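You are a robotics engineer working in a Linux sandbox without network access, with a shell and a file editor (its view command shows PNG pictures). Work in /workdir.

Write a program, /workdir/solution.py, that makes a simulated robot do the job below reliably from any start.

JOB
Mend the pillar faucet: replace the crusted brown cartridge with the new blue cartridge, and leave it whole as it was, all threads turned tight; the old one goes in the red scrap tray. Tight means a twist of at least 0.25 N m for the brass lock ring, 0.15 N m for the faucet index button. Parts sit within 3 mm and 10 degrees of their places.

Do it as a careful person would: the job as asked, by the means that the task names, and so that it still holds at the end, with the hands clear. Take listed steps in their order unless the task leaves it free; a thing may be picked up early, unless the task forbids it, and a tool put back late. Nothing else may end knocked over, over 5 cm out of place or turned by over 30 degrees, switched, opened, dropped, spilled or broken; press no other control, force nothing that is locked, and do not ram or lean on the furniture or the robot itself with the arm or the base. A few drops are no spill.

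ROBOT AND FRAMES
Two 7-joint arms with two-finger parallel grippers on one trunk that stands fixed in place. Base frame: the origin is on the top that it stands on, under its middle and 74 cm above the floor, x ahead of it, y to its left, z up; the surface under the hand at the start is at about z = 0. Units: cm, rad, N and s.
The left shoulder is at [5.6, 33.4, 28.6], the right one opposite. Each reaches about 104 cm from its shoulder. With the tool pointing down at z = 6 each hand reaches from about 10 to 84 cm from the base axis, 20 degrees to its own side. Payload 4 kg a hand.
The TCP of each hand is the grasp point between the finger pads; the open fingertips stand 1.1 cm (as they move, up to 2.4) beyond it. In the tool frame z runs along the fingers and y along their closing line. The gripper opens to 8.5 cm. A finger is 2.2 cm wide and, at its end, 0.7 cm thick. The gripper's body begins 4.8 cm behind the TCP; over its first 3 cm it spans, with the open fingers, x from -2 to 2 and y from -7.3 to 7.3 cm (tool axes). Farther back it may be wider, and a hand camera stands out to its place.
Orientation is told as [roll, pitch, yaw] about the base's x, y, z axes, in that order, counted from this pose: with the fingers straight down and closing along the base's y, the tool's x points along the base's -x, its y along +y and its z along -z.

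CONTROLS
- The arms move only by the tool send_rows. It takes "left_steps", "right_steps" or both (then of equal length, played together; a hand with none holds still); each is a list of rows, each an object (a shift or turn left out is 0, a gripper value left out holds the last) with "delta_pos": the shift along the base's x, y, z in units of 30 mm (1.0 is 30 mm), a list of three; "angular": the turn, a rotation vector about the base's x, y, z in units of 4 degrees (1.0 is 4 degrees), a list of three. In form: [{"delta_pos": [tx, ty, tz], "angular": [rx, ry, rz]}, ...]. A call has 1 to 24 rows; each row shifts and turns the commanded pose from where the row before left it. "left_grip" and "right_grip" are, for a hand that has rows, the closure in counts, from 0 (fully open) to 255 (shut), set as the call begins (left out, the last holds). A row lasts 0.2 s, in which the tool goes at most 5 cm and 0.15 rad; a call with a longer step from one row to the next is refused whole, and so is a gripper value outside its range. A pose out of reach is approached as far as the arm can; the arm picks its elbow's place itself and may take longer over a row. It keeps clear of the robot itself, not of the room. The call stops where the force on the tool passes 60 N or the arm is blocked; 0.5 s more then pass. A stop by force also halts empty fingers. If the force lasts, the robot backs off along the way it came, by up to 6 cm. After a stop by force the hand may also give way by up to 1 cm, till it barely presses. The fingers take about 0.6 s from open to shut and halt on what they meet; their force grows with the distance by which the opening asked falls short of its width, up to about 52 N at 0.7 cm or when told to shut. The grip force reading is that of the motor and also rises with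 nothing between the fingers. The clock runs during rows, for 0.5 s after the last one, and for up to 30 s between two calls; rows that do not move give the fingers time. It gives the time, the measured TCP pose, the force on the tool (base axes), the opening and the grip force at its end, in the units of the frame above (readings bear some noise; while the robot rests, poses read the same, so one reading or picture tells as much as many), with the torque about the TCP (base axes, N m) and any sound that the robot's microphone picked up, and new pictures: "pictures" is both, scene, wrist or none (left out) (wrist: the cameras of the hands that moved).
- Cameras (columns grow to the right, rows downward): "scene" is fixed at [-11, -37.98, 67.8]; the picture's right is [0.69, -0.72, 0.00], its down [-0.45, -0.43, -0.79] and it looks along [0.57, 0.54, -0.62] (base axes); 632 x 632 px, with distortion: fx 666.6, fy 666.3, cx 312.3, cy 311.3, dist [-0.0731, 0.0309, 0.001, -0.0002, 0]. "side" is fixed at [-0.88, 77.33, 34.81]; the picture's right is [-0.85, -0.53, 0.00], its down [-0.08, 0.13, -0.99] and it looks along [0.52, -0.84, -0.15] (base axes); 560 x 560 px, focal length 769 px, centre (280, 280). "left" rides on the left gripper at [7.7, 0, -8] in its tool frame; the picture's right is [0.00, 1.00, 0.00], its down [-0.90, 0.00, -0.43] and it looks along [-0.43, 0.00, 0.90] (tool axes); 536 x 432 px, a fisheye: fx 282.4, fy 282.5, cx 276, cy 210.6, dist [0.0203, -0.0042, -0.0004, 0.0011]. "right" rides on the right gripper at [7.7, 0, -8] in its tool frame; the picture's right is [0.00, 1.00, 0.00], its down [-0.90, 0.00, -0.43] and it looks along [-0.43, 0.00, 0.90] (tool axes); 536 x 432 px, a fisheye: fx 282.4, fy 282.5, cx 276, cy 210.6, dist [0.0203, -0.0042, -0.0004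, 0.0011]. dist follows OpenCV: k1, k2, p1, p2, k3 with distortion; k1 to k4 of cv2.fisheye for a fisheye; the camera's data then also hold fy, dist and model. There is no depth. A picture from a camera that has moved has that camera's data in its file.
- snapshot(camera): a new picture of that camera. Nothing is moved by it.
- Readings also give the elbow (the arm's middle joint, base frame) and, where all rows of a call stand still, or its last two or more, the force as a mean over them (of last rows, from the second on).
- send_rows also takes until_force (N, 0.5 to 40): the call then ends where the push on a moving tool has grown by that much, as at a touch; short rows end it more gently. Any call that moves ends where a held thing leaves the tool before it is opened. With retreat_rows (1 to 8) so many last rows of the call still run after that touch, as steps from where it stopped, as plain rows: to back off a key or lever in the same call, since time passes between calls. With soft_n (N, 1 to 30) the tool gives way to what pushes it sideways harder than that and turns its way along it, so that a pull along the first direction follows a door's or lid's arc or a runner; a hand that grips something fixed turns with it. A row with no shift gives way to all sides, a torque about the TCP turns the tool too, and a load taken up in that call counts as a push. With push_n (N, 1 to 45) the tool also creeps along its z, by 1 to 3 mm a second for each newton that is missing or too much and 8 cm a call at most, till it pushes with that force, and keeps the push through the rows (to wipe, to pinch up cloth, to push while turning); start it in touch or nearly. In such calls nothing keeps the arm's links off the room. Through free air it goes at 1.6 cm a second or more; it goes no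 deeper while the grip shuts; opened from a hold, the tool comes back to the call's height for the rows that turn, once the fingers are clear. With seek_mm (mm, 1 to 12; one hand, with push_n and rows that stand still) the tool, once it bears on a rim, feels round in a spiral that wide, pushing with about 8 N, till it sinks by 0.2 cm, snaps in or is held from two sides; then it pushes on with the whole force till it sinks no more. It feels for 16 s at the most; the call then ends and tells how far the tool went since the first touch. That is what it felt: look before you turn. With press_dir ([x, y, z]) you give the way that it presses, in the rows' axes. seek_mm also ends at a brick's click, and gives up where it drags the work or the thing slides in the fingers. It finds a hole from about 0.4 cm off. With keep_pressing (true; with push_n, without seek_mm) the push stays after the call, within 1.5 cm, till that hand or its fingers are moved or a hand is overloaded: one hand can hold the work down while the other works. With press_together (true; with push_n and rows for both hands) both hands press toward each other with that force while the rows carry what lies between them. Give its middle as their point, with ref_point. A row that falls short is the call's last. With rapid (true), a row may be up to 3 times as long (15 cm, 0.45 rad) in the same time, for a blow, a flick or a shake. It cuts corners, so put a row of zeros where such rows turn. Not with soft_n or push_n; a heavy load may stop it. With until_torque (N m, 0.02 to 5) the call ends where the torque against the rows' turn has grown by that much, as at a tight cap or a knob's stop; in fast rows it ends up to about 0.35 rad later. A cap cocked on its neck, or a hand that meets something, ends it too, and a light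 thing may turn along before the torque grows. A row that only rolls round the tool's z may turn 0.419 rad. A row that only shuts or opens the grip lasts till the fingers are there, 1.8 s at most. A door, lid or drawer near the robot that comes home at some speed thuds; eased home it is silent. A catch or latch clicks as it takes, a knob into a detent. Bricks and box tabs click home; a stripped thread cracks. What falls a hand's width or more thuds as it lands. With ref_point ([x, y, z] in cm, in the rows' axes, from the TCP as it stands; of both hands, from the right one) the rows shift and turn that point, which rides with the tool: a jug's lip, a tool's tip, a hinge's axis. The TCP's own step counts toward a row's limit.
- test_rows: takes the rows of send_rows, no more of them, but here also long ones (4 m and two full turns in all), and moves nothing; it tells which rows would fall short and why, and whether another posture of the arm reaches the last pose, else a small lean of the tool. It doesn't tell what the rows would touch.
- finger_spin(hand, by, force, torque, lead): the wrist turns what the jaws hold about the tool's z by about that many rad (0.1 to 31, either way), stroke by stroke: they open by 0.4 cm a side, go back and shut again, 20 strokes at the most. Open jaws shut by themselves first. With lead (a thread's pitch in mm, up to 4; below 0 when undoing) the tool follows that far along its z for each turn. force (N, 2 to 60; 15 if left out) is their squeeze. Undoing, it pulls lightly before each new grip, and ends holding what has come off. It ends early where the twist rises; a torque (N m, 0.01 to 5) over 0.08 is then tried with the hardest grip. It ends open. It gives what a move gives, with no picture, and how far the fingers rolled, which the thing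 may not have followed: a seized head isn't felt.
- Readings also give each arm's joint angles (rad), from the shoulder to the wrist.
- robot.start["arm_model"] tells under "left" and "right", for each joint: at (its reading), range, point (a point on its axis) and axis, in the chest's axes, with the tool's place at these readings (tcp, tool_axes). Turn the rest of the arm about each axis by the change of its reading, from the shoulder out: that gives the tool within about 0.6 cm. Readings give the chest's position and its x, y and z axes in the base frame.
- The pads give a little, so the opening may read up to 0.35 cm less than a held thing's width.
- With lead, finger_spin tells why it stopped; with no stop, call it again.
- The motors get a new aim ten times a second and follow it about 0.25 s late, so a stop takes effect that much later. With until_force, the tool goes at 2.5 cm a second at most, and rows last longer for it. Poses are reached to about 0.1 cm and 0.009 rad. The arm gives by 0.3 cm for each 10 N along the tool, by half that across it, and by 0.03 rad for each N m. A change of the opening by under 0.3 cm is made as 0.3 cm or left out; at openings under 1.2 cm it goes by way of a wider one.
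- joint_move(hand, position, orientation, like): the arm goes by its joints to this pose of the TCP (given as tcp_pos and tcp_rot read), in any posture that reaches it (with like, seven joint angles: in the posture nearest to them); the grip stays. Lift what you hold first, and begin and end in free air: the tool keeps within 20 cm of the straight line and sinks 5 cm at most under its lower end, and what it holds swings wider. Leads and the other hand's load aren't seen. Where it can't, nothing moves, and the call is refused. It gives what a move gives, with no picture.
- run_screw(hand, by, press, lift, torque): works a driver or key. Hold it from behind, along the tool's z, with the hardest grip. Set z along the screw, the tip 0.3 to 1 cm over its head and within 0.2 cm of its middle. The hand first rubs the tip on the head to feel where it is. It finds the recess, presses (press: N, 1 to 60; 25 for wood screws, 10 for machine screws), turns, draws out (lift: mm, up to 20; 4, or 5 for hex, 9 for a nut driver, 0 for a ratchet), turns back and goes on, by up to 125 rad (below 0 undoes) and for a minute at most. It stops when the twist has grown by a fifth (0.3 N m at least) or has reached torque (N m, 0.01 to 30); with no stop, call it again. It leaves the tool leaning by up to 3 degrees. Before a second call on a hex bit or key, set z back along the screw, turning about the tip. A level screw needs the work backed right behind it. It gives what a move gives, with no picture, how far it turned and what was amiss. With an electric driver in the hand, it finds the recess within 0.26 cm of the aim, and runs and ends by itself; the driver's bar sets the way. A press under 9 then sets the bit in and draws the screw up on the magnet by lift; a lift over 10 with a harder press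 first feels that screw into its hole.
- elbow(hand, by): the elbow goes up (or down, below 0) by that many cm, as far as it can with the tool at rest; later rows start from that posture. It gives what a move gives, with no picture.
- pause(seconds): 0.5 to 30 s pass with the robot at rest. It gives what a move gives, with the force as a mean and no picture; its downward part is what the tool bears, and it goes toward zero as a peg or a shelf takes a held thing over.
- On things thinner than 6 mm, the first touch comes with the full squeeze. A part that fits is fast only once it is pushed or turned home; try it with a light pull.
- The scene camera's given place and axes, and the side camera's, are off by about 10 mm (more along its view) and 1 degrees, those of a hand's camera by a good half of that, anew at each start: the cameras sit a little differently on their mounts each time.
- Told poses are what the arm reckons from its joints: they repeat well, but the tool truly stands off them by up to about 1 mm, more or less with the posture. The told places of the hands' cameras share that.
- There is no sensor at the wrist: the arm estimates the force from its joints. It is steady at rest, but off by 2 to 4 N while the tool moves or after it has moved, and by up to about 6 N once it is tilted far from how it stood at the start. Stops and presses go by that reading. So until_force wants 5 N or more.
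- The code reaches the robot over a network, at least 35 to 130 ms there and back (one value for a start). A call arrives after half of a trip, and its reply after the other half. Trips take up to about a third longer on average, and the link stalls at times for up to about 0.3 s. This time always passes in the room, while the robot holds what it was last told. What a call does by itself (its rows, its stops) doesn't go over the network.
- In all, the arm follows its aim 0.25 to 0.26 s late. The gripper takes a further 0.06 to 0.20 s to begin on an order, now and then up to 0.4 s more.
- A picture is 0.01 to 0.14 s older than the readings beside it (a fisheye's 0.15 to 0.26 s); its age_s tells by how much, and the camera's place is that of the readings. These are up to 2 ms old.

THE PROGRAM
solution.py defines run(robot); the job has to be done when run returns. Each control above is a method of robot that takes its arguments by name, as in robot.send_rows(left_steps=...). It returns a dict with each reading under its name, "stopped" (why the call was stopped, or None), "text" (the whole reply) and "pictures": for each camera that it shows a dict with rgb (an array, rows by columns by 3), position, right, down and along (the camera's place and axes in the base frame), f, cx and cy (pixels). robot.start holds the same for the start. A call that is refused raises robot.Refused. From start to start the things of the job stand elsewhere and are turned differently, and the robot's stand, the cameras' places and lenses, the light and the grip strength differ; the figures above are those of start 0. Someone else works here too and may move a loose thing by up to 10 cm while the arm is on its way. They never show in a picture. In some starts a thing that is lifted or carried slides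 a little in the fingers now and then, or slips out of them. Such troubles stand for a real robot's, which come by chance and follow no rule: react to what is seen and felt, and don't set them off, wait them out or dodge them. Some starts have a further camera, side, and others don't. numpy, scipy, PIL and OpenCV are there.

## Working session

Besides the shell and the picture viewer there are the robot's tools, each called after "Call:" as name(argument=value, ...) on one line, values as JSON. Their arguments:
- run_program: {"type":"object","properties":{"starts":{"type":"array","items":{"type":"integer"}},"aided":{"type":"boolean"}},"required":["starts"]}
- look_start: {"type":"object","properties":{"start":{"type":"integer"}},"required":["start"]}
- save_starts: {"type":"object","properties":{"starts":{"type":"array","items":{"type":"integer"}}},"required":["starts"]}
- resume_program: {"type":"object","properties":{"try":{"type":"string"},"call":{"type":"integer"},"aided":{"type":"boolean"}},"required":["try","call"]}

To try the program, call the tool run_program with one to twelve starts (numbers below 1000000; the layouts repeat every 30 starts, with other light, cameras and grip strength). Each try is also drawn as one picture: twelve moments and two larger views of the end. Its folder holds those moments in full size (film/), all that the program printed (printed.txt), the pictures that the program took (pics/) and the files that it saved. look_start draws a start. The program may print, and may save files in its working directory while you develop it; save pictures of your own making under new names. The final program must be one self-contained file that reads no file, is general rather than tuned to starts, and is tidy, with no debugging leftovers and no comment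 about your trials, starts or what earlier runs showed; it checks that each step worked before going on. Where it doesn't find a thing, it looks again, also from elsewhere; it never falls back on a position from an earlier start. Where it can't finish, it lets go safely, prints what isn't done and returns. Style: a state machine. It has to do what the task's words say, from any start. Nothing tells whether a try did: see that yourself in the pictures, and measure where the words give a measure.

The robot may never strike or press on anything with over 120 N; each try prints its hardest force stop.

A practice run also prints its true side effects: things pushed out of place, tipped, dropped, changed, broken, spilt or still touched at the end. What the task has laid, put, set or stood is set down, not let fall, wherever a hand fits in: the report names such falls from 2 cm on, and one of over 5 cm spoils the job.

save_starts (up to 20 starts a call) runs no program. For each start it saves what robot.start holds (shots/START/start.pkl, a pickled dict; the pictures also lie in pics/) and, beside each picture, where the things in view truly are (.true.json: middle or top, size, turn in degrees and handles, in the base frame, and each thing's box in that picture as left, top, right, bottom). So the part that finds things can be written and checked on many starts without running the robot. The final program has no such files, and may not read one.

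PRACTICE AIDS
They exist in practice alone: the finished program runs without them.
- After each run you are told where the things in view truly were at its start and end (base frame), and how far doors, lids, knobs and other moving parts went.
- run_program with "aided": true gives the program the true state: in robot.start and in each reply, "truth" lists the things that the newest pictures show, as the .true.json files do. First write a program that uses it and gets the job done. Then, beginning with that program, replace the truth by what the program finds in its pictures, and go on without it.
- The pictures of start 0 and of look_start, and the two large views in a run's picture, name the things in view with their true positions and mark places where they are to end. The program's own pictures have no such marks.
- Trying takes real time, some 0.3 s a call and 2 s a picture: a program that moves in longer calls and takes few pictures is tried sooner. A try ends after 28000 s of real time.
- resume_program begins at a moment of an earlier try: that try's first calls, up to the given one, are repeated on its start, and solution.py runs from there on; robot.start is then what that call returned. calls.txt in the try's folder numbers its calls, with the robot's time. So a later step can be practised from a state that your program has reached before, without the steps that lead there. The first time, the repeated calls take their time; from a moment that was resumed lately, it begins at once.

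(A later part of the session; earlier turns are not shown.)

View /workdir/v/a.png

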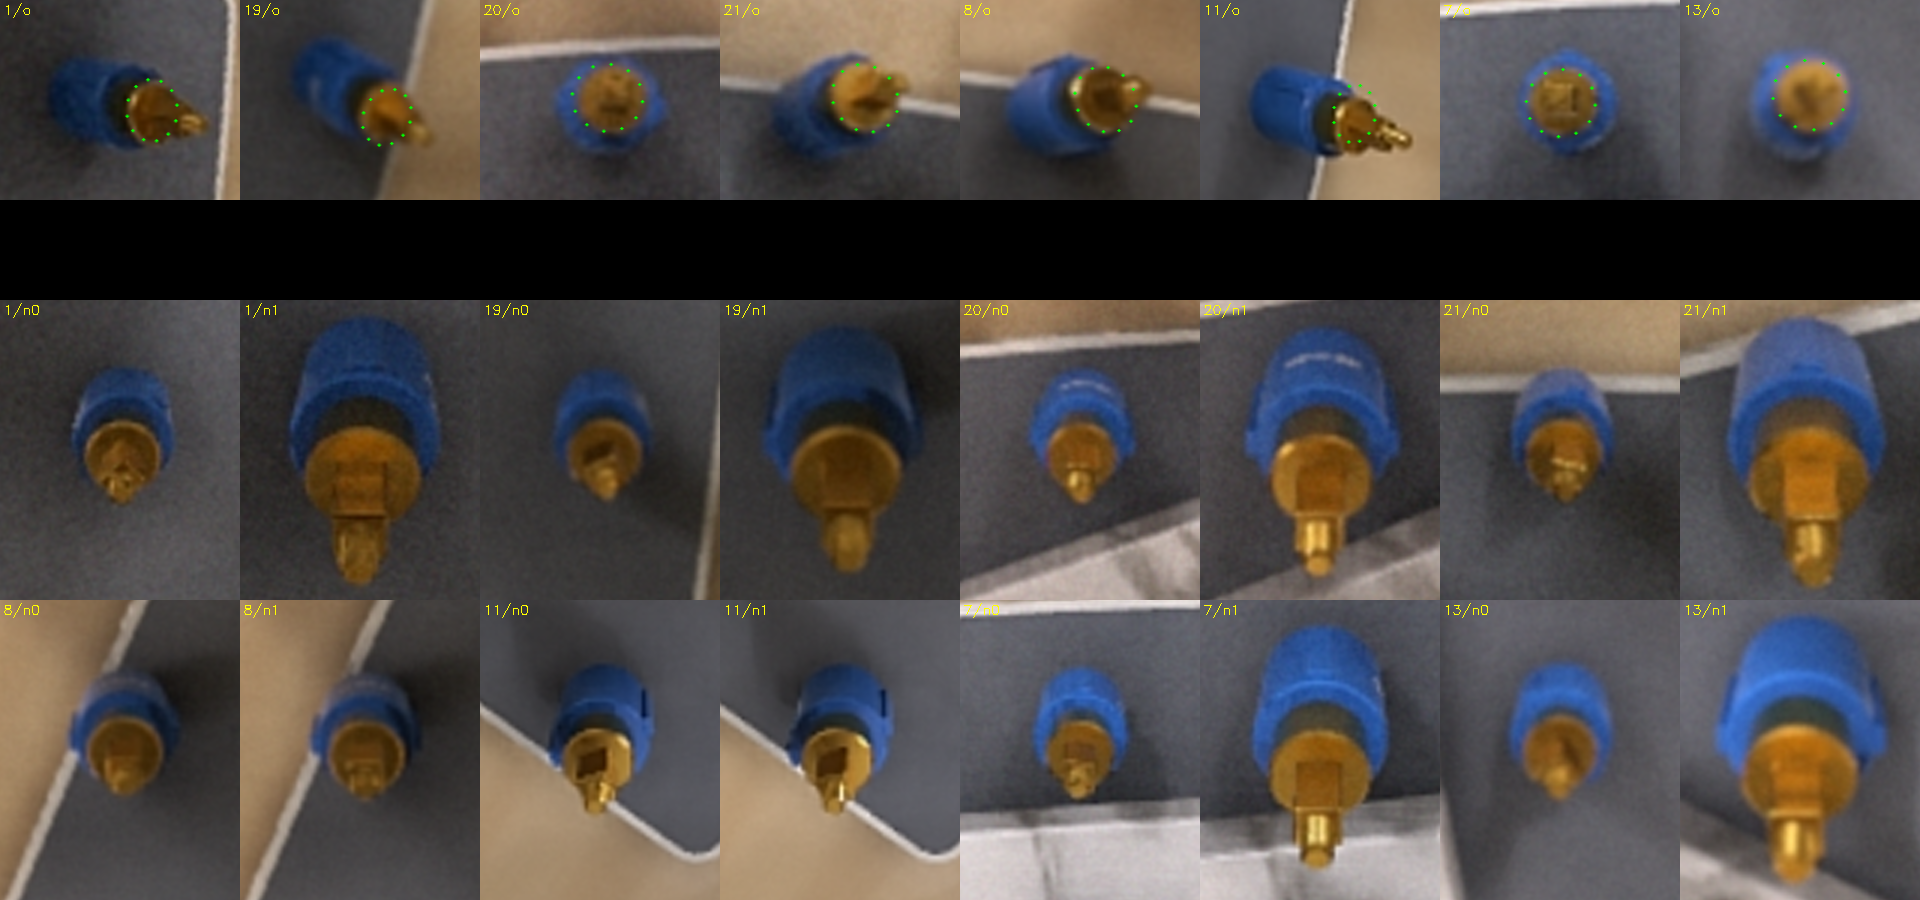

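```bash
cd /workdir && wc -l src/*.py && cat src/a_head.py src/b_arm.py
```

```text
   83 src/a_head.py
  214 src/b_arm.py
  135 src/c_eye.py
  148 src/c_sight.py
   97 src/d_room.py
  494 src/e_job.py
 1171 total
"""Replaces the cartridge of a pillar faucet with the right arm and its hand camera.

Units are cm, rad, N and N m in the base frame. The hand works with its fingers down;
"yaw" is its turn about the vertical, at which the camera sits on the side yaw + pi.
"""
import math
from dataclasses import dataclass
from enum import Enum, auto

import cv2
import numpy as np
from scipy.optimize import least_squares
from scipy.spatial.transform import Rotation
import pickle, traceback  # DEV


def LOG(*a):  # DEV
    with open('my_log.txt', 'a') as f: print(*a, file=f)  # DEV


@dataclass(frozen=True)
class Part:
    label: str
    radius: float       # of its outline
    height: float
    seat: float         # height of its foot in the whole faucet
    hold: float         # TCP over its foot while it is held
    width: float        # between the fingers while it is held
    opening: float      # of the fingers on their way to it
    face: float         # height over its foot of the face on which the fingertips feel and press it
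    straddle: float     # opening of the fingers for that
    pitch: float = 0.0  # of its thread
    twist: float = 0.0  # to which it is tightened


PARTS = {
    'button': Part('index button', 1.3, 1.4, 13.7, 2.7, 2.55, 4.4, 1.4, 1.4, pitch=0.15, twist=0.27),
    'handle': Part('cross handle', 2.9, 1.8, 11.9, 2.55, 3.81, 6.5, 1.8, 1.4),
    'shroud': Part('bell shroud', 2.55, 3.0, 8.8, 2.35, 5.05, 6.8, 3.0, 2.4),
    'ring': Part('lock ring', 2.25, 1.8, 9.0, 2.45, 4.37, 6.0, 1.8, 2.8, pitch=0.2, twist=0.5),
    'old': Part('old cartridge', 1.65, 7.9, 6.8, 6.1, 2.1, 4.0, 5.0, 1.4),
    'new': Part('new cartridge', 1.65, 7.9, 6.8, 7.5, 0.88, 3.0, 5.0, 1.4),
}
THREAD_TURNS = 4
FAUCET_TOP, STUD_TOP, NECK_TOP = 15.1, 14.7, 10.0
BOARD_TOP, BOARD_HALF = 0.8, (26.5, 13.5)
BLOCK_TOP, BLOCK_HALF, BLOCK_SHIFT = 2.8, (8.5, 6.2), 2.0
TRAY_FLOOR, TRAY_RIM, TRAY_HALF = 1.2, 3.2, (5.0, 6.5)
TRAVEL_HEIGHT = 19.5


class Trouble(Exception):
    """A step did not go as it should."""


class Dropped(Trouble):
    """The held part has left the fingers."""


def wrap(angle, period=2 * math.pi):
    return (angle + period / 2) % period - period / 2


def heading(angle):
    return np.array([math.cos(angle), math.sin(angle)])


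def bearing(vector):
    return math.atan2(vector[1], vector[0])


def distance(a, b):
    """Level distance between places."""
    return np.linalg.norm(np.asarray(a)[..., :2] - np.asarray(b)[..., :2], axis=-1)


def turned(points, angle):
    """Points (x, y) turned about the origin."""
    return np.asarray(points) @ np.array([heading(angle), heading(angle + math.pi / 2)])


def at(xy, z):
    return np.array([xy[0], xy[1], z], float)


# ---------------------------------------------------------------------------- arm

TOOL_DOWN = np.diag([-1.0, 1.0, -1.0])
UP = np.array([0.0, 0.0, 1.0])
STILL = (np.zeros(3), np.zeros(3))
UPRIGHT = np.zeros(3)
SHOULDERS = {'right': np.array([6.0, -33.0, 28.6]), 'left': np.array([6.0, 33.0, 28.6])}
SHOULDER_TO_WRIST, WRIST_TO_TCP, TCP_TO_TIPS = 71.5, 31.0, 2.36
FINGER_HALF_WIDTH = 1.1
YAW_RANGE = 2.5


def tool_axes(yaw, lean=UPRIGHT):
    """Axes of a tool that is turned by yaw and then tipped by the rotation vector lean."""
    return (Rotation.from_rotvec(lean) * Rotation.from_euler('z', yaw)).as_matrix() @ TOOL_DOWN


def turn_between(axes_from, axes_to):
    return Rotation.from_matrix(axes_to @ axes_from.T).as_rotvec()


def free_yaw(xy):
    """The yaw at which the right arm's last joint is in the middle of its range."""
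    return bearing(np.asarray(xy)[:2] - SHOULDERS['right'][:2]) - math.pi


def within_range(xy, yaws):
    """Those of the yaws that the right hand can take at this place, as it counts them."""
    middle = free_yaw(xy)
    return [middle + wrap(yaw - middle) for yaw in yaws if abs(wrap(yaw - middle)) < YAW_RANGE]


def lean_to_reach(xy):
    """The right hand stands upright, unless the place is so far that its wrist has to stay nearer."""
    shoulder = SHOULDERS['right']
    for angle in np.arange(0.0, 0.6, 0.1):
        if math.hypot(distance(xy, shoulder) - WRIST_TO_TCP * math.sin(angle),
                      TRAVEL_HEIGHT + WRIST_TO_TCP * math.cos(angle) - shoulder[2]) < SHOULDER_TO_WRIST:
            return angle * at(heading(free_yaw(xy) + math.pi / 2), 0.0)
    raise Trouble('a place is out of reach')


class Arm:
    """One arm. Rows count from the commanded pose, so it keeps track of that: aim and aim_axes."""

    def __init__(self, robot, hand):
        self.robot, self.hand, self.reply = robot, hand, robot.start
        self.sounds = ''
        self.held_width = None
        self.yaw, self.lean = 0.0, UPRIGHT
        self.aim_at_measured()

    def read(self, name):
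        return np.array(self.reply[f'{self.hand}_{name}'], float)

    @property
    def pos(self):
        return self.read('tcp_pos')

    @property
    def axes(self):
        return Rotation.from_euler('xyz', self.read('tcp_rot')).as_matrix() @ TOOL_DOWN

    @property
    def width(self):
        return float(self.read('gripper_width'))

    @property
    def holding(self):
        return self.held_width is not None

    @property
    def push(self):
        """Force with which the tool presses down."""
        return self.read('contact_force')[2]

    @property
    def twist(self):
        """Torque with which the tool turns clockwise, seen from above."""
        return self.read('ft_torque')[2]

    def aim_at_measured(self, roll=0.0):
        """Takes over the measured pose; roll is about how far the last joint has turned meanwhile."""
        self.aim, self.aim_axes = self.pos, self.axes
        axis = np.cross(UP, -self.aim_axes[:, 2])
        sine = np.linalg.norm(axis)
        lean = axis * (math.asin(min(sine, 1.0)) / sine if sine > 1e-9 else 1.0)
        if np.linalg.norm(lean - self.lean) > 0.03:
            self.lean = lean if np.linalg.norm(lean) > 0.03 else UPRIGHT
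        level = Rotation.from_rotvec(-self.lean).as_matrix() @ self.aim_axes
        self.yaw += roll + wrap(bearing(-level[:2, 0]) - self.yaw - roll)

    def call(self, control, **arguments):
        """Runs a control; true if the arm got where it was sent."""
        last_joint = self.read('joint angles')[6]
        try:
            self.reply = getattr(self.robot, control)(**arguments)
        except self.robot.Refused as refusal:
            raise Trouble(f'a move was refused: {refusal}') from None
        self.log(control)  # DEV
        text, stopped = self.reply['text'], self.reply['stopped'] or ''
        self.sounds += ' '.join(line for line in text.split('\n') if line.startswith('heard'))
        lost = self.holding and ('left the tool' in stopped or self.width < self.held_width - 0.45)
        short = bool(stopped) or (control == 'send_rows' and 'out of reach' in text)
        if lost or (short and "on the row's line" not in stopped):
            self.aim_at_measured(self.read('joint angles')[6] - last_joint)
        if lost:
            self.held_width = None
            raise Dropped('the part slipped out of the fingers')
        return not short

    def log(self, control):  # DEV
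        r = self.reply; h = self.hand  # DEV
        LOG(f"[{r['time']:.1f}] {h[0]} {getattr(self, 'note', '') or control}: p={r[h+'_tcp_pos']} rot={r[h+'_tcp_rot']} F={r[h+'_contact_force']} Tz={r[h+'_ft_torque'][2]} w={r[h+'_gripper_width']} gf={r[h+'_grip_force']} j7={r[h+'_joint angles'][6]} e={np.round(r[h+'_elbow']).astype(int).tolist()}".replace(', ', ' '))  # DEV
        self.note = ''  # DEV
        for l in r['text'].split('\n'):  # DEV
            if not l.startswith(('left_', 'right_', 'time', 'chest')) and 'joints allow' not in l and control != 'elbow': LOG('     |', l[:150])  # DEV

    def play(self, rows, opening=None, **options):
        """Plays rows of (shift, turn); true if all of them ran to their end."""
        if opening is not None:
            options[f'{self.hand}_grip'] = int(round(np.clip(255 - opening / 8.5 * 252, 0, 255)))
            self.held_width = None
        for first in range(0, len(rows), 24):
            some = rows[first:first + 24]
            options[f'{self.hand}_steps'] = [{'delta_pos': (shift / 3).tolist(), 'angular': (turn / math.radians(4)).tolist()}
                                             for shift, turn in some]
            self.note = f"n={len(some)} d={np.round(sum(p[0] for p in some), 2).tolist()} w={sum(p[1] for p in some)[2]:.2f} o={opening}"  # DEV
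            if not self.call('send_rows', **options):
                if "on the row's line" in (self.reply['stopped'] or ''):
                    along = some[0][0] / (np.linalg.norm(some[0][0]) + 1e-9)
                    self.aim = self.aim + along * np.dot(self.pos - self.aim, along)
                return False
            for shift, turn in some:
                self.aim = self.aim + shift
                self.aim_axes = Rotation.from_rotvec(turn).as_matrix() @ self.aim_axes
        return True

    def move(self, target=None, yaw=None, lean=None, step=4.0, rest=0, **options):
        """Goes in a straight line; what is left out stays as it is commanded. True if it got there."""
        target = self.aim if target is None else np.asarray(target, float)
        yaw = self.yaw if yaw is None else yaw
        lean = self.lean if lean is None else lean
        for _ in range(3):
            if self.play(self.rows_to(target, yaw, lean, step) + [STILL] * rest, **options):
                self.yaw, self.lean = yaw, lean
                return True
            if 'left the tool' not in (self.reply['stopped'] or ''):
                break
        return False

    def rows_to(self, target, yaw, lean, step):
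        shift, roll = target - self.aim, yaw - self.yaw
        tip = np.linalg.norm(lean - self.lean) + np.linalg.norm(turn_between(self.aim_axes, tool_axes(self.yaw, self.lean)))
        only_roll = np.linalg.norm(shift[:2]) + tip + np.linalg.norm(lean) < 1e-6 and abs(shift[2]) < 0.035 * abs(roll)
        count = max(1, math.ceil(np.linalg.norm(shift) / step - 1e-6), math.ceil((abs(roll) + tip) / (0.41 if only_roll else 0.14)))
        poses = [self.aim_axes] + [tool_axes(self.yaw + roll * k / count, self.lean + (lean - self.lean) * k / count)
                                   for k in range(1, count + 1)]
        return [(shift / count, turn_between(a, b)) for a, b in zip(poses, poses[1:])]

    def rise(self, by, **options):
        return self.move(self.aim + by * UP, **options)

    def rest(self):
        self.play([STILL] * 3)

    def set_fingers(self, opening):
        self.play([STILL], opening)

    def seize(self, width, tolerance=0.3):
        """Shuts the fingers; true if they then hold something of this width."""
        self.set_fingers(0.0)
        if abs(self.width - width) <= tolerance:
            self.held_width = self.width
        return self.holding

    def touch_down(self, lowest, force=6.0, step=0.2):
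        """Goes down until it touches; false if nothing was met above the height lowest."""
        return not self.move(at(self.aim, lowest), step=step, until_force=force)

    def settle(self, target):
        """Takes out what is left between the measured pose and the commanded one at the target."""
        for _ in range(2):
            miss = target - self.pos
            askew = np.linalg.norm(turn_between(self.axes, self.aim_axes)) > 0.007
            if np.linalg.norm(miss[:2]) < 0.08 and abs(miss[2]) < 0.15 and not askew:
                return
            if askew:
                self.aim_axes = self.axes
            self.move(self.aim + miss * (0.7 if np.linalg.norm(miss) < 0.25 else 1.0), rest=1)
        if np.linalg.norm(target - self.pos) > 0.35:
            raise Trouble('the hand does not get to its place')

    def reach(self, target, yaw=None, lean=None, opening=None):
        """Goes to a pose through free air and ends with the elbow up."""
        yaw = self.yaw if yaw is None else yaw
        lean = self.lean if lean is None else lean
        for _ in range(4):
            arrived = self.move(target, yaw, lean, opening=opening)
            if not arrived and self.reply['stopped']:
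                raise Trouble(self.reply['stopped'])
            side = heading(free_yaw(self.pos) + math.pi / 2)
            if abs(np.dot(self.read('elbow')[:2] - SHOULDERS[self.hand][:2], side)) > 6.0:
                self.call('elbow', hand=self.hand, by=40)
            if arrived:
                return
        raise Trouble('a place is out of reach')

    def take_posture(self, target, yaw, joints):
        self.call('joint_move', hand=self.hand, position=list(target), orientation=[0.0, 0.0, yaw], like=list(joints))
        self.yaw = yaw
        self.aim_at_measured()
```

```bash
cd /workdir && cat src/d_room.py src/c_sight.py
```

```text
# ---------------------------------------------------------------------------- room to work

ALL_YAWS = np.arange(12) * math.pi / 6


@dataclass
class Pose:
    xy: np.ndarray
    yaw: float = 0.0

    def place(self, points):
        return self.xy + turned(points, self.yaw)

    def local(self, points):
        return turned(np.asarray(points) - self.xy, -self.yaw)


def box_distance(points, half):
    """Signed distance of points from a rectangle round the origin."""
    over = np.abs(points) - half
    return np.linalg.norm(np.maximum(over, 0), axis=-1) + np.minimum(over.max(axis=-1), 0)


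def hand_shape(opening):
    """The hand as upright cylinders: (toward the camera, sideways, radius, lower end over the TCP)."""
    shape = [(7.7, 0.0, 2.8, 5.5), (0.0, 0.0, 4.5, 7.5), (4.5, 0.0, 2.5, 8.0)]
    for side in (-1, 1):
        shape += [(0.0, side * (opening / 2 + 0.4), 1.2, -2.4), (0.0, side * (opening / 2 + 1.4), 1.5, 1.2),
                  (0.0, side * (opening / 4 + 3.3), 2.0, 4.0), (0.0, side * 2.0, 2.0, 4.5)]
    return np.array(shape)


class Bench:
    """Where things were last seen. The faucet's yaw is that of its spout, the board's that of its length."""

    def __init__(self):
        self.board = self.faucet = self.tray = None
        self.loose = {}

    def off_block(self, points):
        return box_distance(self.faucet.local(points) - (BLOCK_SHIFT, 0.0), BLOCK_HALF)

    def floor(self, xy):
        """Height of the surface on which a thing at this place stands."""
        if self.off_block(xy) < 0:
            return BLOCK_TOP
        if self.tray and box_distance(self.tray.local(xy), TRAY_HALF) < 0:
            return TRAY_FLOOR
        return BOARD_TOP if box_distance(self.board.local(xy), BOARD_HALF) < 0 else 0.0

    def gaps(self, points, without=None):
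        """For each obstacle, its top and the distance of the points from it."""
        found = [(FAUCET_TOP, distance(points, self.faucet.xy) - 3.0),
                 (7.5, box_distance(self.faucet.local(points) - (5.0, 0.0), (5.0, 1.2))),
                 (BLOCK_TOP, self.off_block(points)),
                 (30.0, self.board.local(points)[..., 1] + BOARD_HALF[1] + 1.5)]
        found += [(60.0, distance(points, column) - 7.0) for column in [np.zeros(2), *SHOULDERS.values()]]
        if self.tray:
            found.append((TRAY_RIM, np.abs(box_distance(self.tray.local(points), TRAY_HALF))))
        return found + [(self.floor(pose.xy) + PARTS[name].height, distance(points, pose.xy) - PARTS[name].radius)
                        for name, pose in self.loose.items() if name != without]

    def clearance(self, xy, height, yaw, opening, without=None):
        """Least gap between the hand and the things while it comes down to this height."""
        shape = hand_shape(opening)
        points = np.asarray(xy)[..., None, :] + turned(shape[:, :2], yaw + math.pi)
        return np.min([np.where(height + shape[:, 3] < top + 0.3, gap - shape[:, 2], np.inf).min(axis=-1)
                       for top, gap in self.gaps(points, without)], axis=0)

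    def way_is_clear(self, start, end):
        """Whether the hand can go straight from one pose to the other at the height of travel."""
        return all(self.clearance(start.xy + share * (end.xy - start.xy), TRAVEL_HEIGHT,
                                  start.yaw + share * (end.yaw - start.yaw), 6.0) > -0.5 for share in np.linspace(0.05, 0.95, 19))

    def best_yaw(self, xy, height, options, opening, without=None):
        """Of the options, a yaw that leaves the hand room and has the camera toward the robot if it can."""
        return max(within_range(xy, options),
                   key=lambda yaw: min(self.clearance(xy, height, yaw, opening, without), 2.0) - 0.2 * abs(yaw + 0.5))

    def spot_scores(self, spots, name, yaws):
        """How good each spot is for the part to stand on and be taken from again; -inf where it can't."""
        part = PARTS[name]
        room = np.min([gap for _, gap in self.gaps(spots, name)] + [box_distance(self.tray.local(spots), TRAY_HALF)], axis=0) - part.radius
        hand = np.max([self.clearance(spots, BOARD_TOP + part.hold, yaw, part.opening, name) for yaw in yaws], axis=0)
        beside_new = distance(spots, self.loose['new'].xy) if name != 'new' and 'new' in self.loose else np.inf
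        score = (np.minimum(room, 3.2) + np.minimum(hand, 1.5) + 0.5 * np.minimum(beside_new, 10.0)
                 - 2.0 * np.maximum(distance(spots, SHOULDERS['right']) - 65.0, 0) - 0.02 * distance(spots, self.faucet.xy))
        return np.where((room > 0.7) & (hand > 0.3) & (distance(spots, SHOULDERS['right']) < 67.0), score, -np.inf)

    def free_spot(self, name, yaws):
        spots = self.board.place(np.stack(np.meshgrid(np.arange(-22.5, 23), np.arange(-9.5, 10)), axis=-1).reshape(-1, 2))
        scores = self.spot_scores(spots, name, yaws)
        if scores.max() == -np.inf:
            raise Trouble('there is no free place on the board')
        return spots[np.argmax(scores)]


# ---------------------------------------------------------------------------- pictures

@dataclass
class Outline:
    """Edge points of a level shape, with unit steps from its strong to its weak side in the channel."""
    points: np.ndarray
    steps: np.ndarray
    channel: str = 'light'
    wall: float = 0.0   # depth of the wall under it, whose foot is the edge where it faces the camera

    def __add__(self, other):
        return Outline(np.vstack([self.points, other.points]), np.vstack([self.steps, other.steps]), self.channel)

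    def __neg__(self):
        return Outline(self.points, -self.steps, self.channel)

    def at(self, pose, z, camera):
        """The points and steps in the base frame."""
        points, steps = pose.place(self.points), turned(self.steps, pose.yaw)
        facing = np.sum((camera[:2] - points) * steps, axis=1, keepdims=True) > 0
        return np.hstack([points, z - self.wall * facing]), np.hstack([steps, 0.0 * facing])


def circle(radius, count=48, **how):
    steps = np.array([heading(2 * math.pi * k / count) for k in range(count)])
    return Outline(radius * steps, steps, **how)


def rectangle(half, corner, spacing, middle=(0.0, 0.0), **how):
    points, steps = [], []
    for side in range(4):
        out, along = heading(side * math.pi / 2), heading((side + 1) * math.pi / 2)
        length = half[(side + 1) % 2] - corner
        for place in np.linspace(-length, length, round(2 * length / spacing) + 1):
            points.append(middle + half[side % 2] * out + place * along)
            steps.append(out)
    return Outline(np.array(points), np.array(steps), **how)


def grid(middle, cells, cell):
    span = np.arange(-cells, cells + 1) * cell
    return middle + np.stack(np.meshgrid(span, span, indexing='ij'), axis=-1)


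def sample(image, pixels):
    """The image's values at these (column, row) places; NaN beyond its border."""
    flat = np.asarray(pixels, np.float32).reshape(-1, pixels.shape[-2], 2)
    return cv2.remap(image, flat, None, cv2.INTER_LINEAR, borderValue=math.nan).reshape(pixels.shape[:-1])


class View:
    """A picture of the hand camera. mount is how the camera stands off its told place: shift and turn."""

    def __init__(self, picture, mount):
        self.mount = mount
        self.told_place = np.array(picture['position'], float)
        self.told_axes = Rotation.from_matrix([picture['right'], picture['down'], picture['along']]).as_matrix()
        self.focal = np.array([picture['f'], picture['fy']])
        self.centre = np.array([picture['cx'], picture['cy']])
        self.distortion = np.array(picture['dist'], float)
        red, green, blue = np.moveaxis(cv2.GaussianBlur(picture['rgb'].astype(np.float32), (0, 0), 0.6), -1, 0)
        light = (red + green + blue) / 3
        self.channels = {'light': light, 'pale': red, 'red': red - (green + blue) / 2, 'blue': blue - red, 'brass': red - blue}

    @property
    def place(self):
        return self.told_place + self.mount[:3] @ self.told_axes

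    @property
    def axes(self):
        return Rotation.from_rotvec(self.mount[3:]).as_matrix() @ self.told_axes

    def project(self, points):
        seen = (points - self.place) @ self.axes.T
        aside = np.linalg.norm(seen[..., :2], axis=-1, keepdims=True) + 1e-9
        angle = np.arctan2(aside, seen[..., 2:])
        bent = angle * np.polyval([*self.distortion[::-1], 1.0], angle ** 2)
        return self.centre + self.focal * seen[..., :2] * bent / aside

    def values(self, channel, places, z):
        """What the picture shows at these (x, y) places and heights."""
        x, y, z = np.broadcast_arrays(places[..., 0], places[..., 1], z)
        return sample(self.channels[channel], self.project(np.stack([x, y, z], axis=-1)))

    def tint(self, channel, places, z):
        """The strength of a colour, whatever the light."""
        return np.nan_to_num(self.values(channel, places, z) / (self.values('light', places, z) + 15))

    def search(self, outline, z, near, reach, yaws=(0.0,), cell=0.1, allowed=None):
        """The pose within reach of near at which the outline lies best on edges, and how well (0 to 1)."""
        size, cells = math.ceil(np.linalg.norm(outline.points, axis=1).max() / cell) + 1, math.ceil(reach / cell)
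        places = grid(near, cells, cell)
        valid = True if allowed is None else allowed(places)
        plan, light = (cv2.GaussianBlur(self.values(channel, grid(near, cells + size, cell), z), (5, 5), 1.0)
                       for channel in (outline.channel, 'light'))
        slope = np.nan_to_num(np.stack(np.gradient(plan), axis=-1) / (light[..., None] + 15))
        slope /= np.linalg.norm(slope, axis=-1, keepdims=True) + 0.03
        best = None, -1.0
        for yaw in yaws:
            kernel = np.zeros((2 * size + 1, 2 * size + 1, 2), np.float32)
            np.add.at(kernel, tuple(np.rint(turned(outline.points, yaw) / cell + size).astype(int).T), -turned(outline.steps, yaw))
            fit = valid * cv2.matchTemplate(slope.astype(np.float32), kernel, cv2.TM_CCORR) / len(outline.points)
            if fit.max() > best[1]:
                best = Pose(places.reshape(-1, 2)[np.argmax(fit)], yaw), float(fit.max())
        return best

    def trace(self, outline, pose, z, reach):
        """Edges within reach (pixels) of the outline: which points have one, where, and across which line."""
        points, steps = outline.at(pose, z, self.place)
        pixels = self.project(points)
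        along = self.project(points + 0.01 * np.cross(UP, steps)) - pixels
        along /= np.linalg.norm(along, axis=1, keepdims=True)
        across = along[:, ::-1] * (1, -1)
        across *= np.sign(np.sum(across * (self.project(points + 0.01 * steps) - pixels), axis=1, keepdims=True))
        offsets = np.arange(-reach - 1, reach + 1.1, 0.25)
        lines = pixels[:, None] + offsets[:, None] * across[:, None]
        values = np.mean([sample(self.channels[outline.channel], lines + side * along[:, None]) for side in (-1, 0, 1)], axis=0)
        fall = np.nan_to_num(values[:, :-6] - values[:, 6:], nan=-1.0)
        rows, peak = np.arange(len(fall)), np.argmax(fall, axis=1)
        inner = np.clip(peak, 1, fall.shape[1] - 2)
        before, top, after = (fall[rows, inner + k] for k in (-1, 0, 1))
        offset = offsets[inner + 3] + 0.125 * (before - after) / np.minimum(before - 2 * top + after, -1e-6)
        edges = pixels + np.clip(offset, -reach, reach)[:, None] * across
        found = (peak == inner) & (top > 0.09 * (sample(self.channels['light'], edges[None])[0] + 15))
        return found, edges[found], across[found]

    def misses(self, outline, pose, z, traced):
        """By how many pixels each traced edge lies beyond the outline."""
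        found, edges, across = traced
        return np.sum((edges - self.project(outline.at(pose, z, self.place)[0][found])) * across, axis=1)

    def refine(self, outline, pose, z, turns=True, reaches=(4.0, 2.0)):
        """The pose that puts the outline on the edges near it, and the share of it that then lies on one."""
        state = np.array([*pose.xy, pose.yaw, 0.0])
        for reach in reaches:
            traced = self.trace(outline, Pose(state[:2], state[2]), z, reach)
            if traced[0].sum() < 8:
                return pose, 0.0

            def residuals(s):
                return np.append(self.misses(outline, Pose(s[:2], s[2]), z, traced) - s[3],
                                 [0.3 * s[3], (0.1 if turns else 1e3) * (s[2] - pose.yaw)])
            fit = least_squares(residuals, state, loss='cauchy', f_scale=0.15 * reach + 0.1)
            state = fit.x
        self.last = state, fit.fun  # DEV
        return Pose(state[:2], state[2]), float(np.sum(np.abs(fit.fun[:-2]) < 0.8) / len(outline.points))
```

```bash
cd /workdir && cat src/c_eye.py
```

```text
# ---------------------------------------------------------------------------- finding things

@dataclass(frozen=True)
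class Mark:
    """The outline by which a thing is known."""
    outline: Outline
    height: float       # over the thing's foot
    least_fit: float
    cell: float = 0.1
    swing: float = 0.0  # turn to either side within which it shows all its looks

    def find(self, view, floor, near, reach, swing=math.pi, allowed=None):
        """The thing's pose within reach and swing of the pose near, or None."""
        step = 1.5 * self.cell / np.linalg.norm(self.outline.points, axis=1).max()
        count = math.ceil(min(swing, self.swing) / step)
        z = floor + self.height
        pose, fit = view.search(self.outline, z, near.xy, reach, near.yaw + step * np.arange(-count, count + 1), self.cell, allowed)
        self.note(view, pose, fit)  # DEV
        return view.refine(self.outline, pose, z, turns=count > 0)[0] if fit >= self.least_fit else None

    def note(self, view, pose, fit):  # DEV
        LOG('     find', [k for k, m in MARKS.items() if m is self][0], np.round(pose.xy, 2), round(pose.yaw, 2), f'fit {fit:.2f}', '' if fit >= self.least_fit else 'NO')  # DEV


MARKS = {
    'board': Mark(-rectangle((26.1, 13.1), 1.5, 0.7), BOARD_TOP, 0.4, cell=0.4, swing=0.6),
    'faucet': Mark(rectangle(BLOCK_HALF, 0.5, 0.3, (BLOCK_SHIFT, 0.0), wall=1.7), 1.85, 0.52, cell=0.2, swing=math.pi / 2),
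    'tray': Mark(rectangle(TRAY_HALF, 1.2, 0.4, channel='red', wall=2.0), 2.4, 0.6, cell=0.3, swing=math.pi / 2),
    'button': Mark(circle(1.1), 1.4, 0.66),
    'handle': Mark(circle(1.2, 24) + -rectangle((0.52, 0.52), 0.12, 0.13), 1.8, 0.57, swing=math.pi / 4),
    'shroud': Mark(-circle(1.12), 3.0, 0.7),
    'ring': Mark(circle(2.15, channel='brass') + -circle(1.12, 24), 1.8, 0.58),
    'new': Mark(circle(1.03, channel='brass'), 5.0, 0.45),
}
BUTTON_SEAT = PARTS['button'].seat
LABEL_HEIGHT, LABEL_HALF_ANGLE, LABEL_TURN, BODY_RADIUS = 2.05, 0.6, math.pi / 2, 1.5


def find_whole_faucet(view, near):
    """The block looks the same from both ends; the button tells on which side the pillar stands."""
    block = MARKS['faucet'].find(view, BOARD_TOP, Pose(near, math.pi / 2), 22.0)
    if block is None:
        return None
    ends = [block, Pose(block.place((2 * BLOCK_SHIFT, 0.0)), block.yaw + math.pi)]
    return next((pose for pose in ends if MARKS['button'].find(view, BUTTON_SEAT, pose, 1.5)), None)


def find_part(view, bench, name, near, reach):
    """A part that stands within reach of the pose near, and not where something else is known to be."""
    mark, floor = MARKS[name], bench.floor(near.xy)
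    level = floor + mark.height

    def allowed(places):
        free = bench.board.local(places)[..., 1] > -BOARD_HALF[1] - 6.0
        for other, pose in bench.loose.items():
            free &= (other == name) | (distance(places, pose.xy) > PARTS[other].radius + 0.5)
        for z in np.linspace(level, NECK_TOP, 5):
            pillar = view.place[:2] + (bench.faucet.xy - view.place[:2]) * (view.place[2] - level) / (view.place[2] - z)
            free &= distance(places, pillar) > 3.0
        if name == 'new':
            blue = (view.tint('blue', places, floor + 2.5) > 0.55).astype(np.float32)
            free &= cv2.blur(blue, (round(3.0 / mark.cell),) * 2) > 0.15
        return free
    return mark.find(view, floor, near, reach, allowed=allowed)


def cartridge_yaw(views, xy, floor):
    """The new cartridge's yaw, from the white lettering on its side; None if that isn't seen."""
    angles = np.arange(72) * math.pi / 36
    rim = xy + BODY_RADIUS * np.array([heading(angle) for angle in angles])
    heights = floor + LABEL_HEIGHT + np.array([-0.7, -0.55, -0.15, 0.0, 0.15, 0.55, 0.7])[:, None]
    total, weights = np.zeros(72), np.full(72, 0.02)
    for view in views:
        pale = view.values('pale', rim[None], heights)
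        streak = (pale[2:5].mean(axis=0) - np.maximum(pale[:2].mean(axis=0), pale[5:].mean(axis=0))) / (pale.mean(axis=0) + 15)
        weight = np.maximum(np.cos(angles - bearing(view.place[:2] - xy)) - 0.45, 0) * np.isfinite(streak)
        total += weight * np.clip(np.nan_to_num(streak), 0, 0.2)
        weights += weight
    nearness = np.clip((LABEL_HALF_ANGLE + 0.15 - np.abs(wrap(angles[:, None] - angles))) / 0.3, 0, 1)
    lettering = nearness @ (total / weights) / nearness.sum(axis=1)
    LOG('     label', np.round(lettering[::3] * 100).astype(int))  # DEV
    return angles[np.argmax(lettering)] - LABEL_TURN if lettering.max() > 0.03 else None


class Eye:
    """The hand camera, and how it sits on its mount."""

    def __init__(self, arm):
        self.arm, self.mount = arm, np.zeros(6)
        self.count, self.known = 0, {}  # DEV

    def look(self):
        self.arm.rest()
        reply = self.arm.robot.snapshot(camera=self.arm.hand)
        self.save(reply)  # DEV
        return View(reply['pictures'][self.arm.hand], self.mount)

    def save(self, r):  # DEV
        d = dict(r['pictures']['right']); d.update(tcp=self.arm.pos, R=self.arm.axes, truth=r.get('truth'), w=self.arm.width, mount=self.mount.copy())  # DEV
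        pickle.dump(d, open(f'my_{self.count:03d}_{self.tag}.pkl', 'wb')); LOG('   look', self.count); self.count += 1  # DEV
        for t in r.get('truth') or []:  # DEV
            if 'centre' in t and 'yaw' in t:  # DEV
                old = self.known.get(t['name'])  # DEV
                if old is None or np.abs(np.array(old['centre']) - t['centre']).max() > 0.15 or abs(old['yaw'] - t['yaw']) > 1.5 or abs(old['tilt'] - t['tilt']) > 1.5:  # DEV
                    LOG('     T', t['name'], t['centre'], t['yaw'], 'tilt', t['tilt']); self.known[t['name']] = t  # DEV

    def calibrate(self, views, near):
        """Fits the mount and the faucet's pose to the block's and the button's edges in all views."""
        self.mount[:] = 0.0
        marks = [(MARKS['faucet'], BOARD_TOP), (MARKS['button'], BUTTON_SEAT)]
        state = np.array([*self.mount, *near.xy, near.yaw, 0.0, 0.0])

        def residuals(s):
            self.mount[:] = s[:6]
            misses = np.concatenate([view.misses(outline, Pose(s[6:8], s[8]), z, traced) - s[9 + index]
                                     for view, outline, z, index, traced in sights])
            return np.concatenate([np.sign(misses) * spread * np.sqrt(np.log1p((misses / spread) ** 2)),
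                                   0.5 * s[:3], 500 * s[3:6], 2 * s[9:]])
        for reach, spread in ((5.0, 3.0), (3.0, 0.5), (2.0, 0.5)):
            sights = []
            for view in views:
                for index, (mark, floor) in enumerate(marks):
                    pose = mark.find(view, floor, near, 2.5, swing=0.06) if spread > 1 else Pose(state[6:8], state[8])
                    if pose is None:
                        raise Trouble('the faucet is not seen from all sides')
                    z = floor + mark.height
                    sights.append((view, mark.outline, z, index, view.trace(mark.outline, pose, z, reach)))
            state = least_squares(residuals, state, x_scale='jac').x
        share = np.sum(np.abs(residuals(state)) < 0.6) / sum(len(sight[1].points) for sight in sights)
        LOG('   calibrated', np.round(state, 3), f'share {share:.2f}')  # DEV
        if share < 0.55:
            raise Trouble('the views of the faucet do not agree')
        return Pose(state[6:8], state[8])
```

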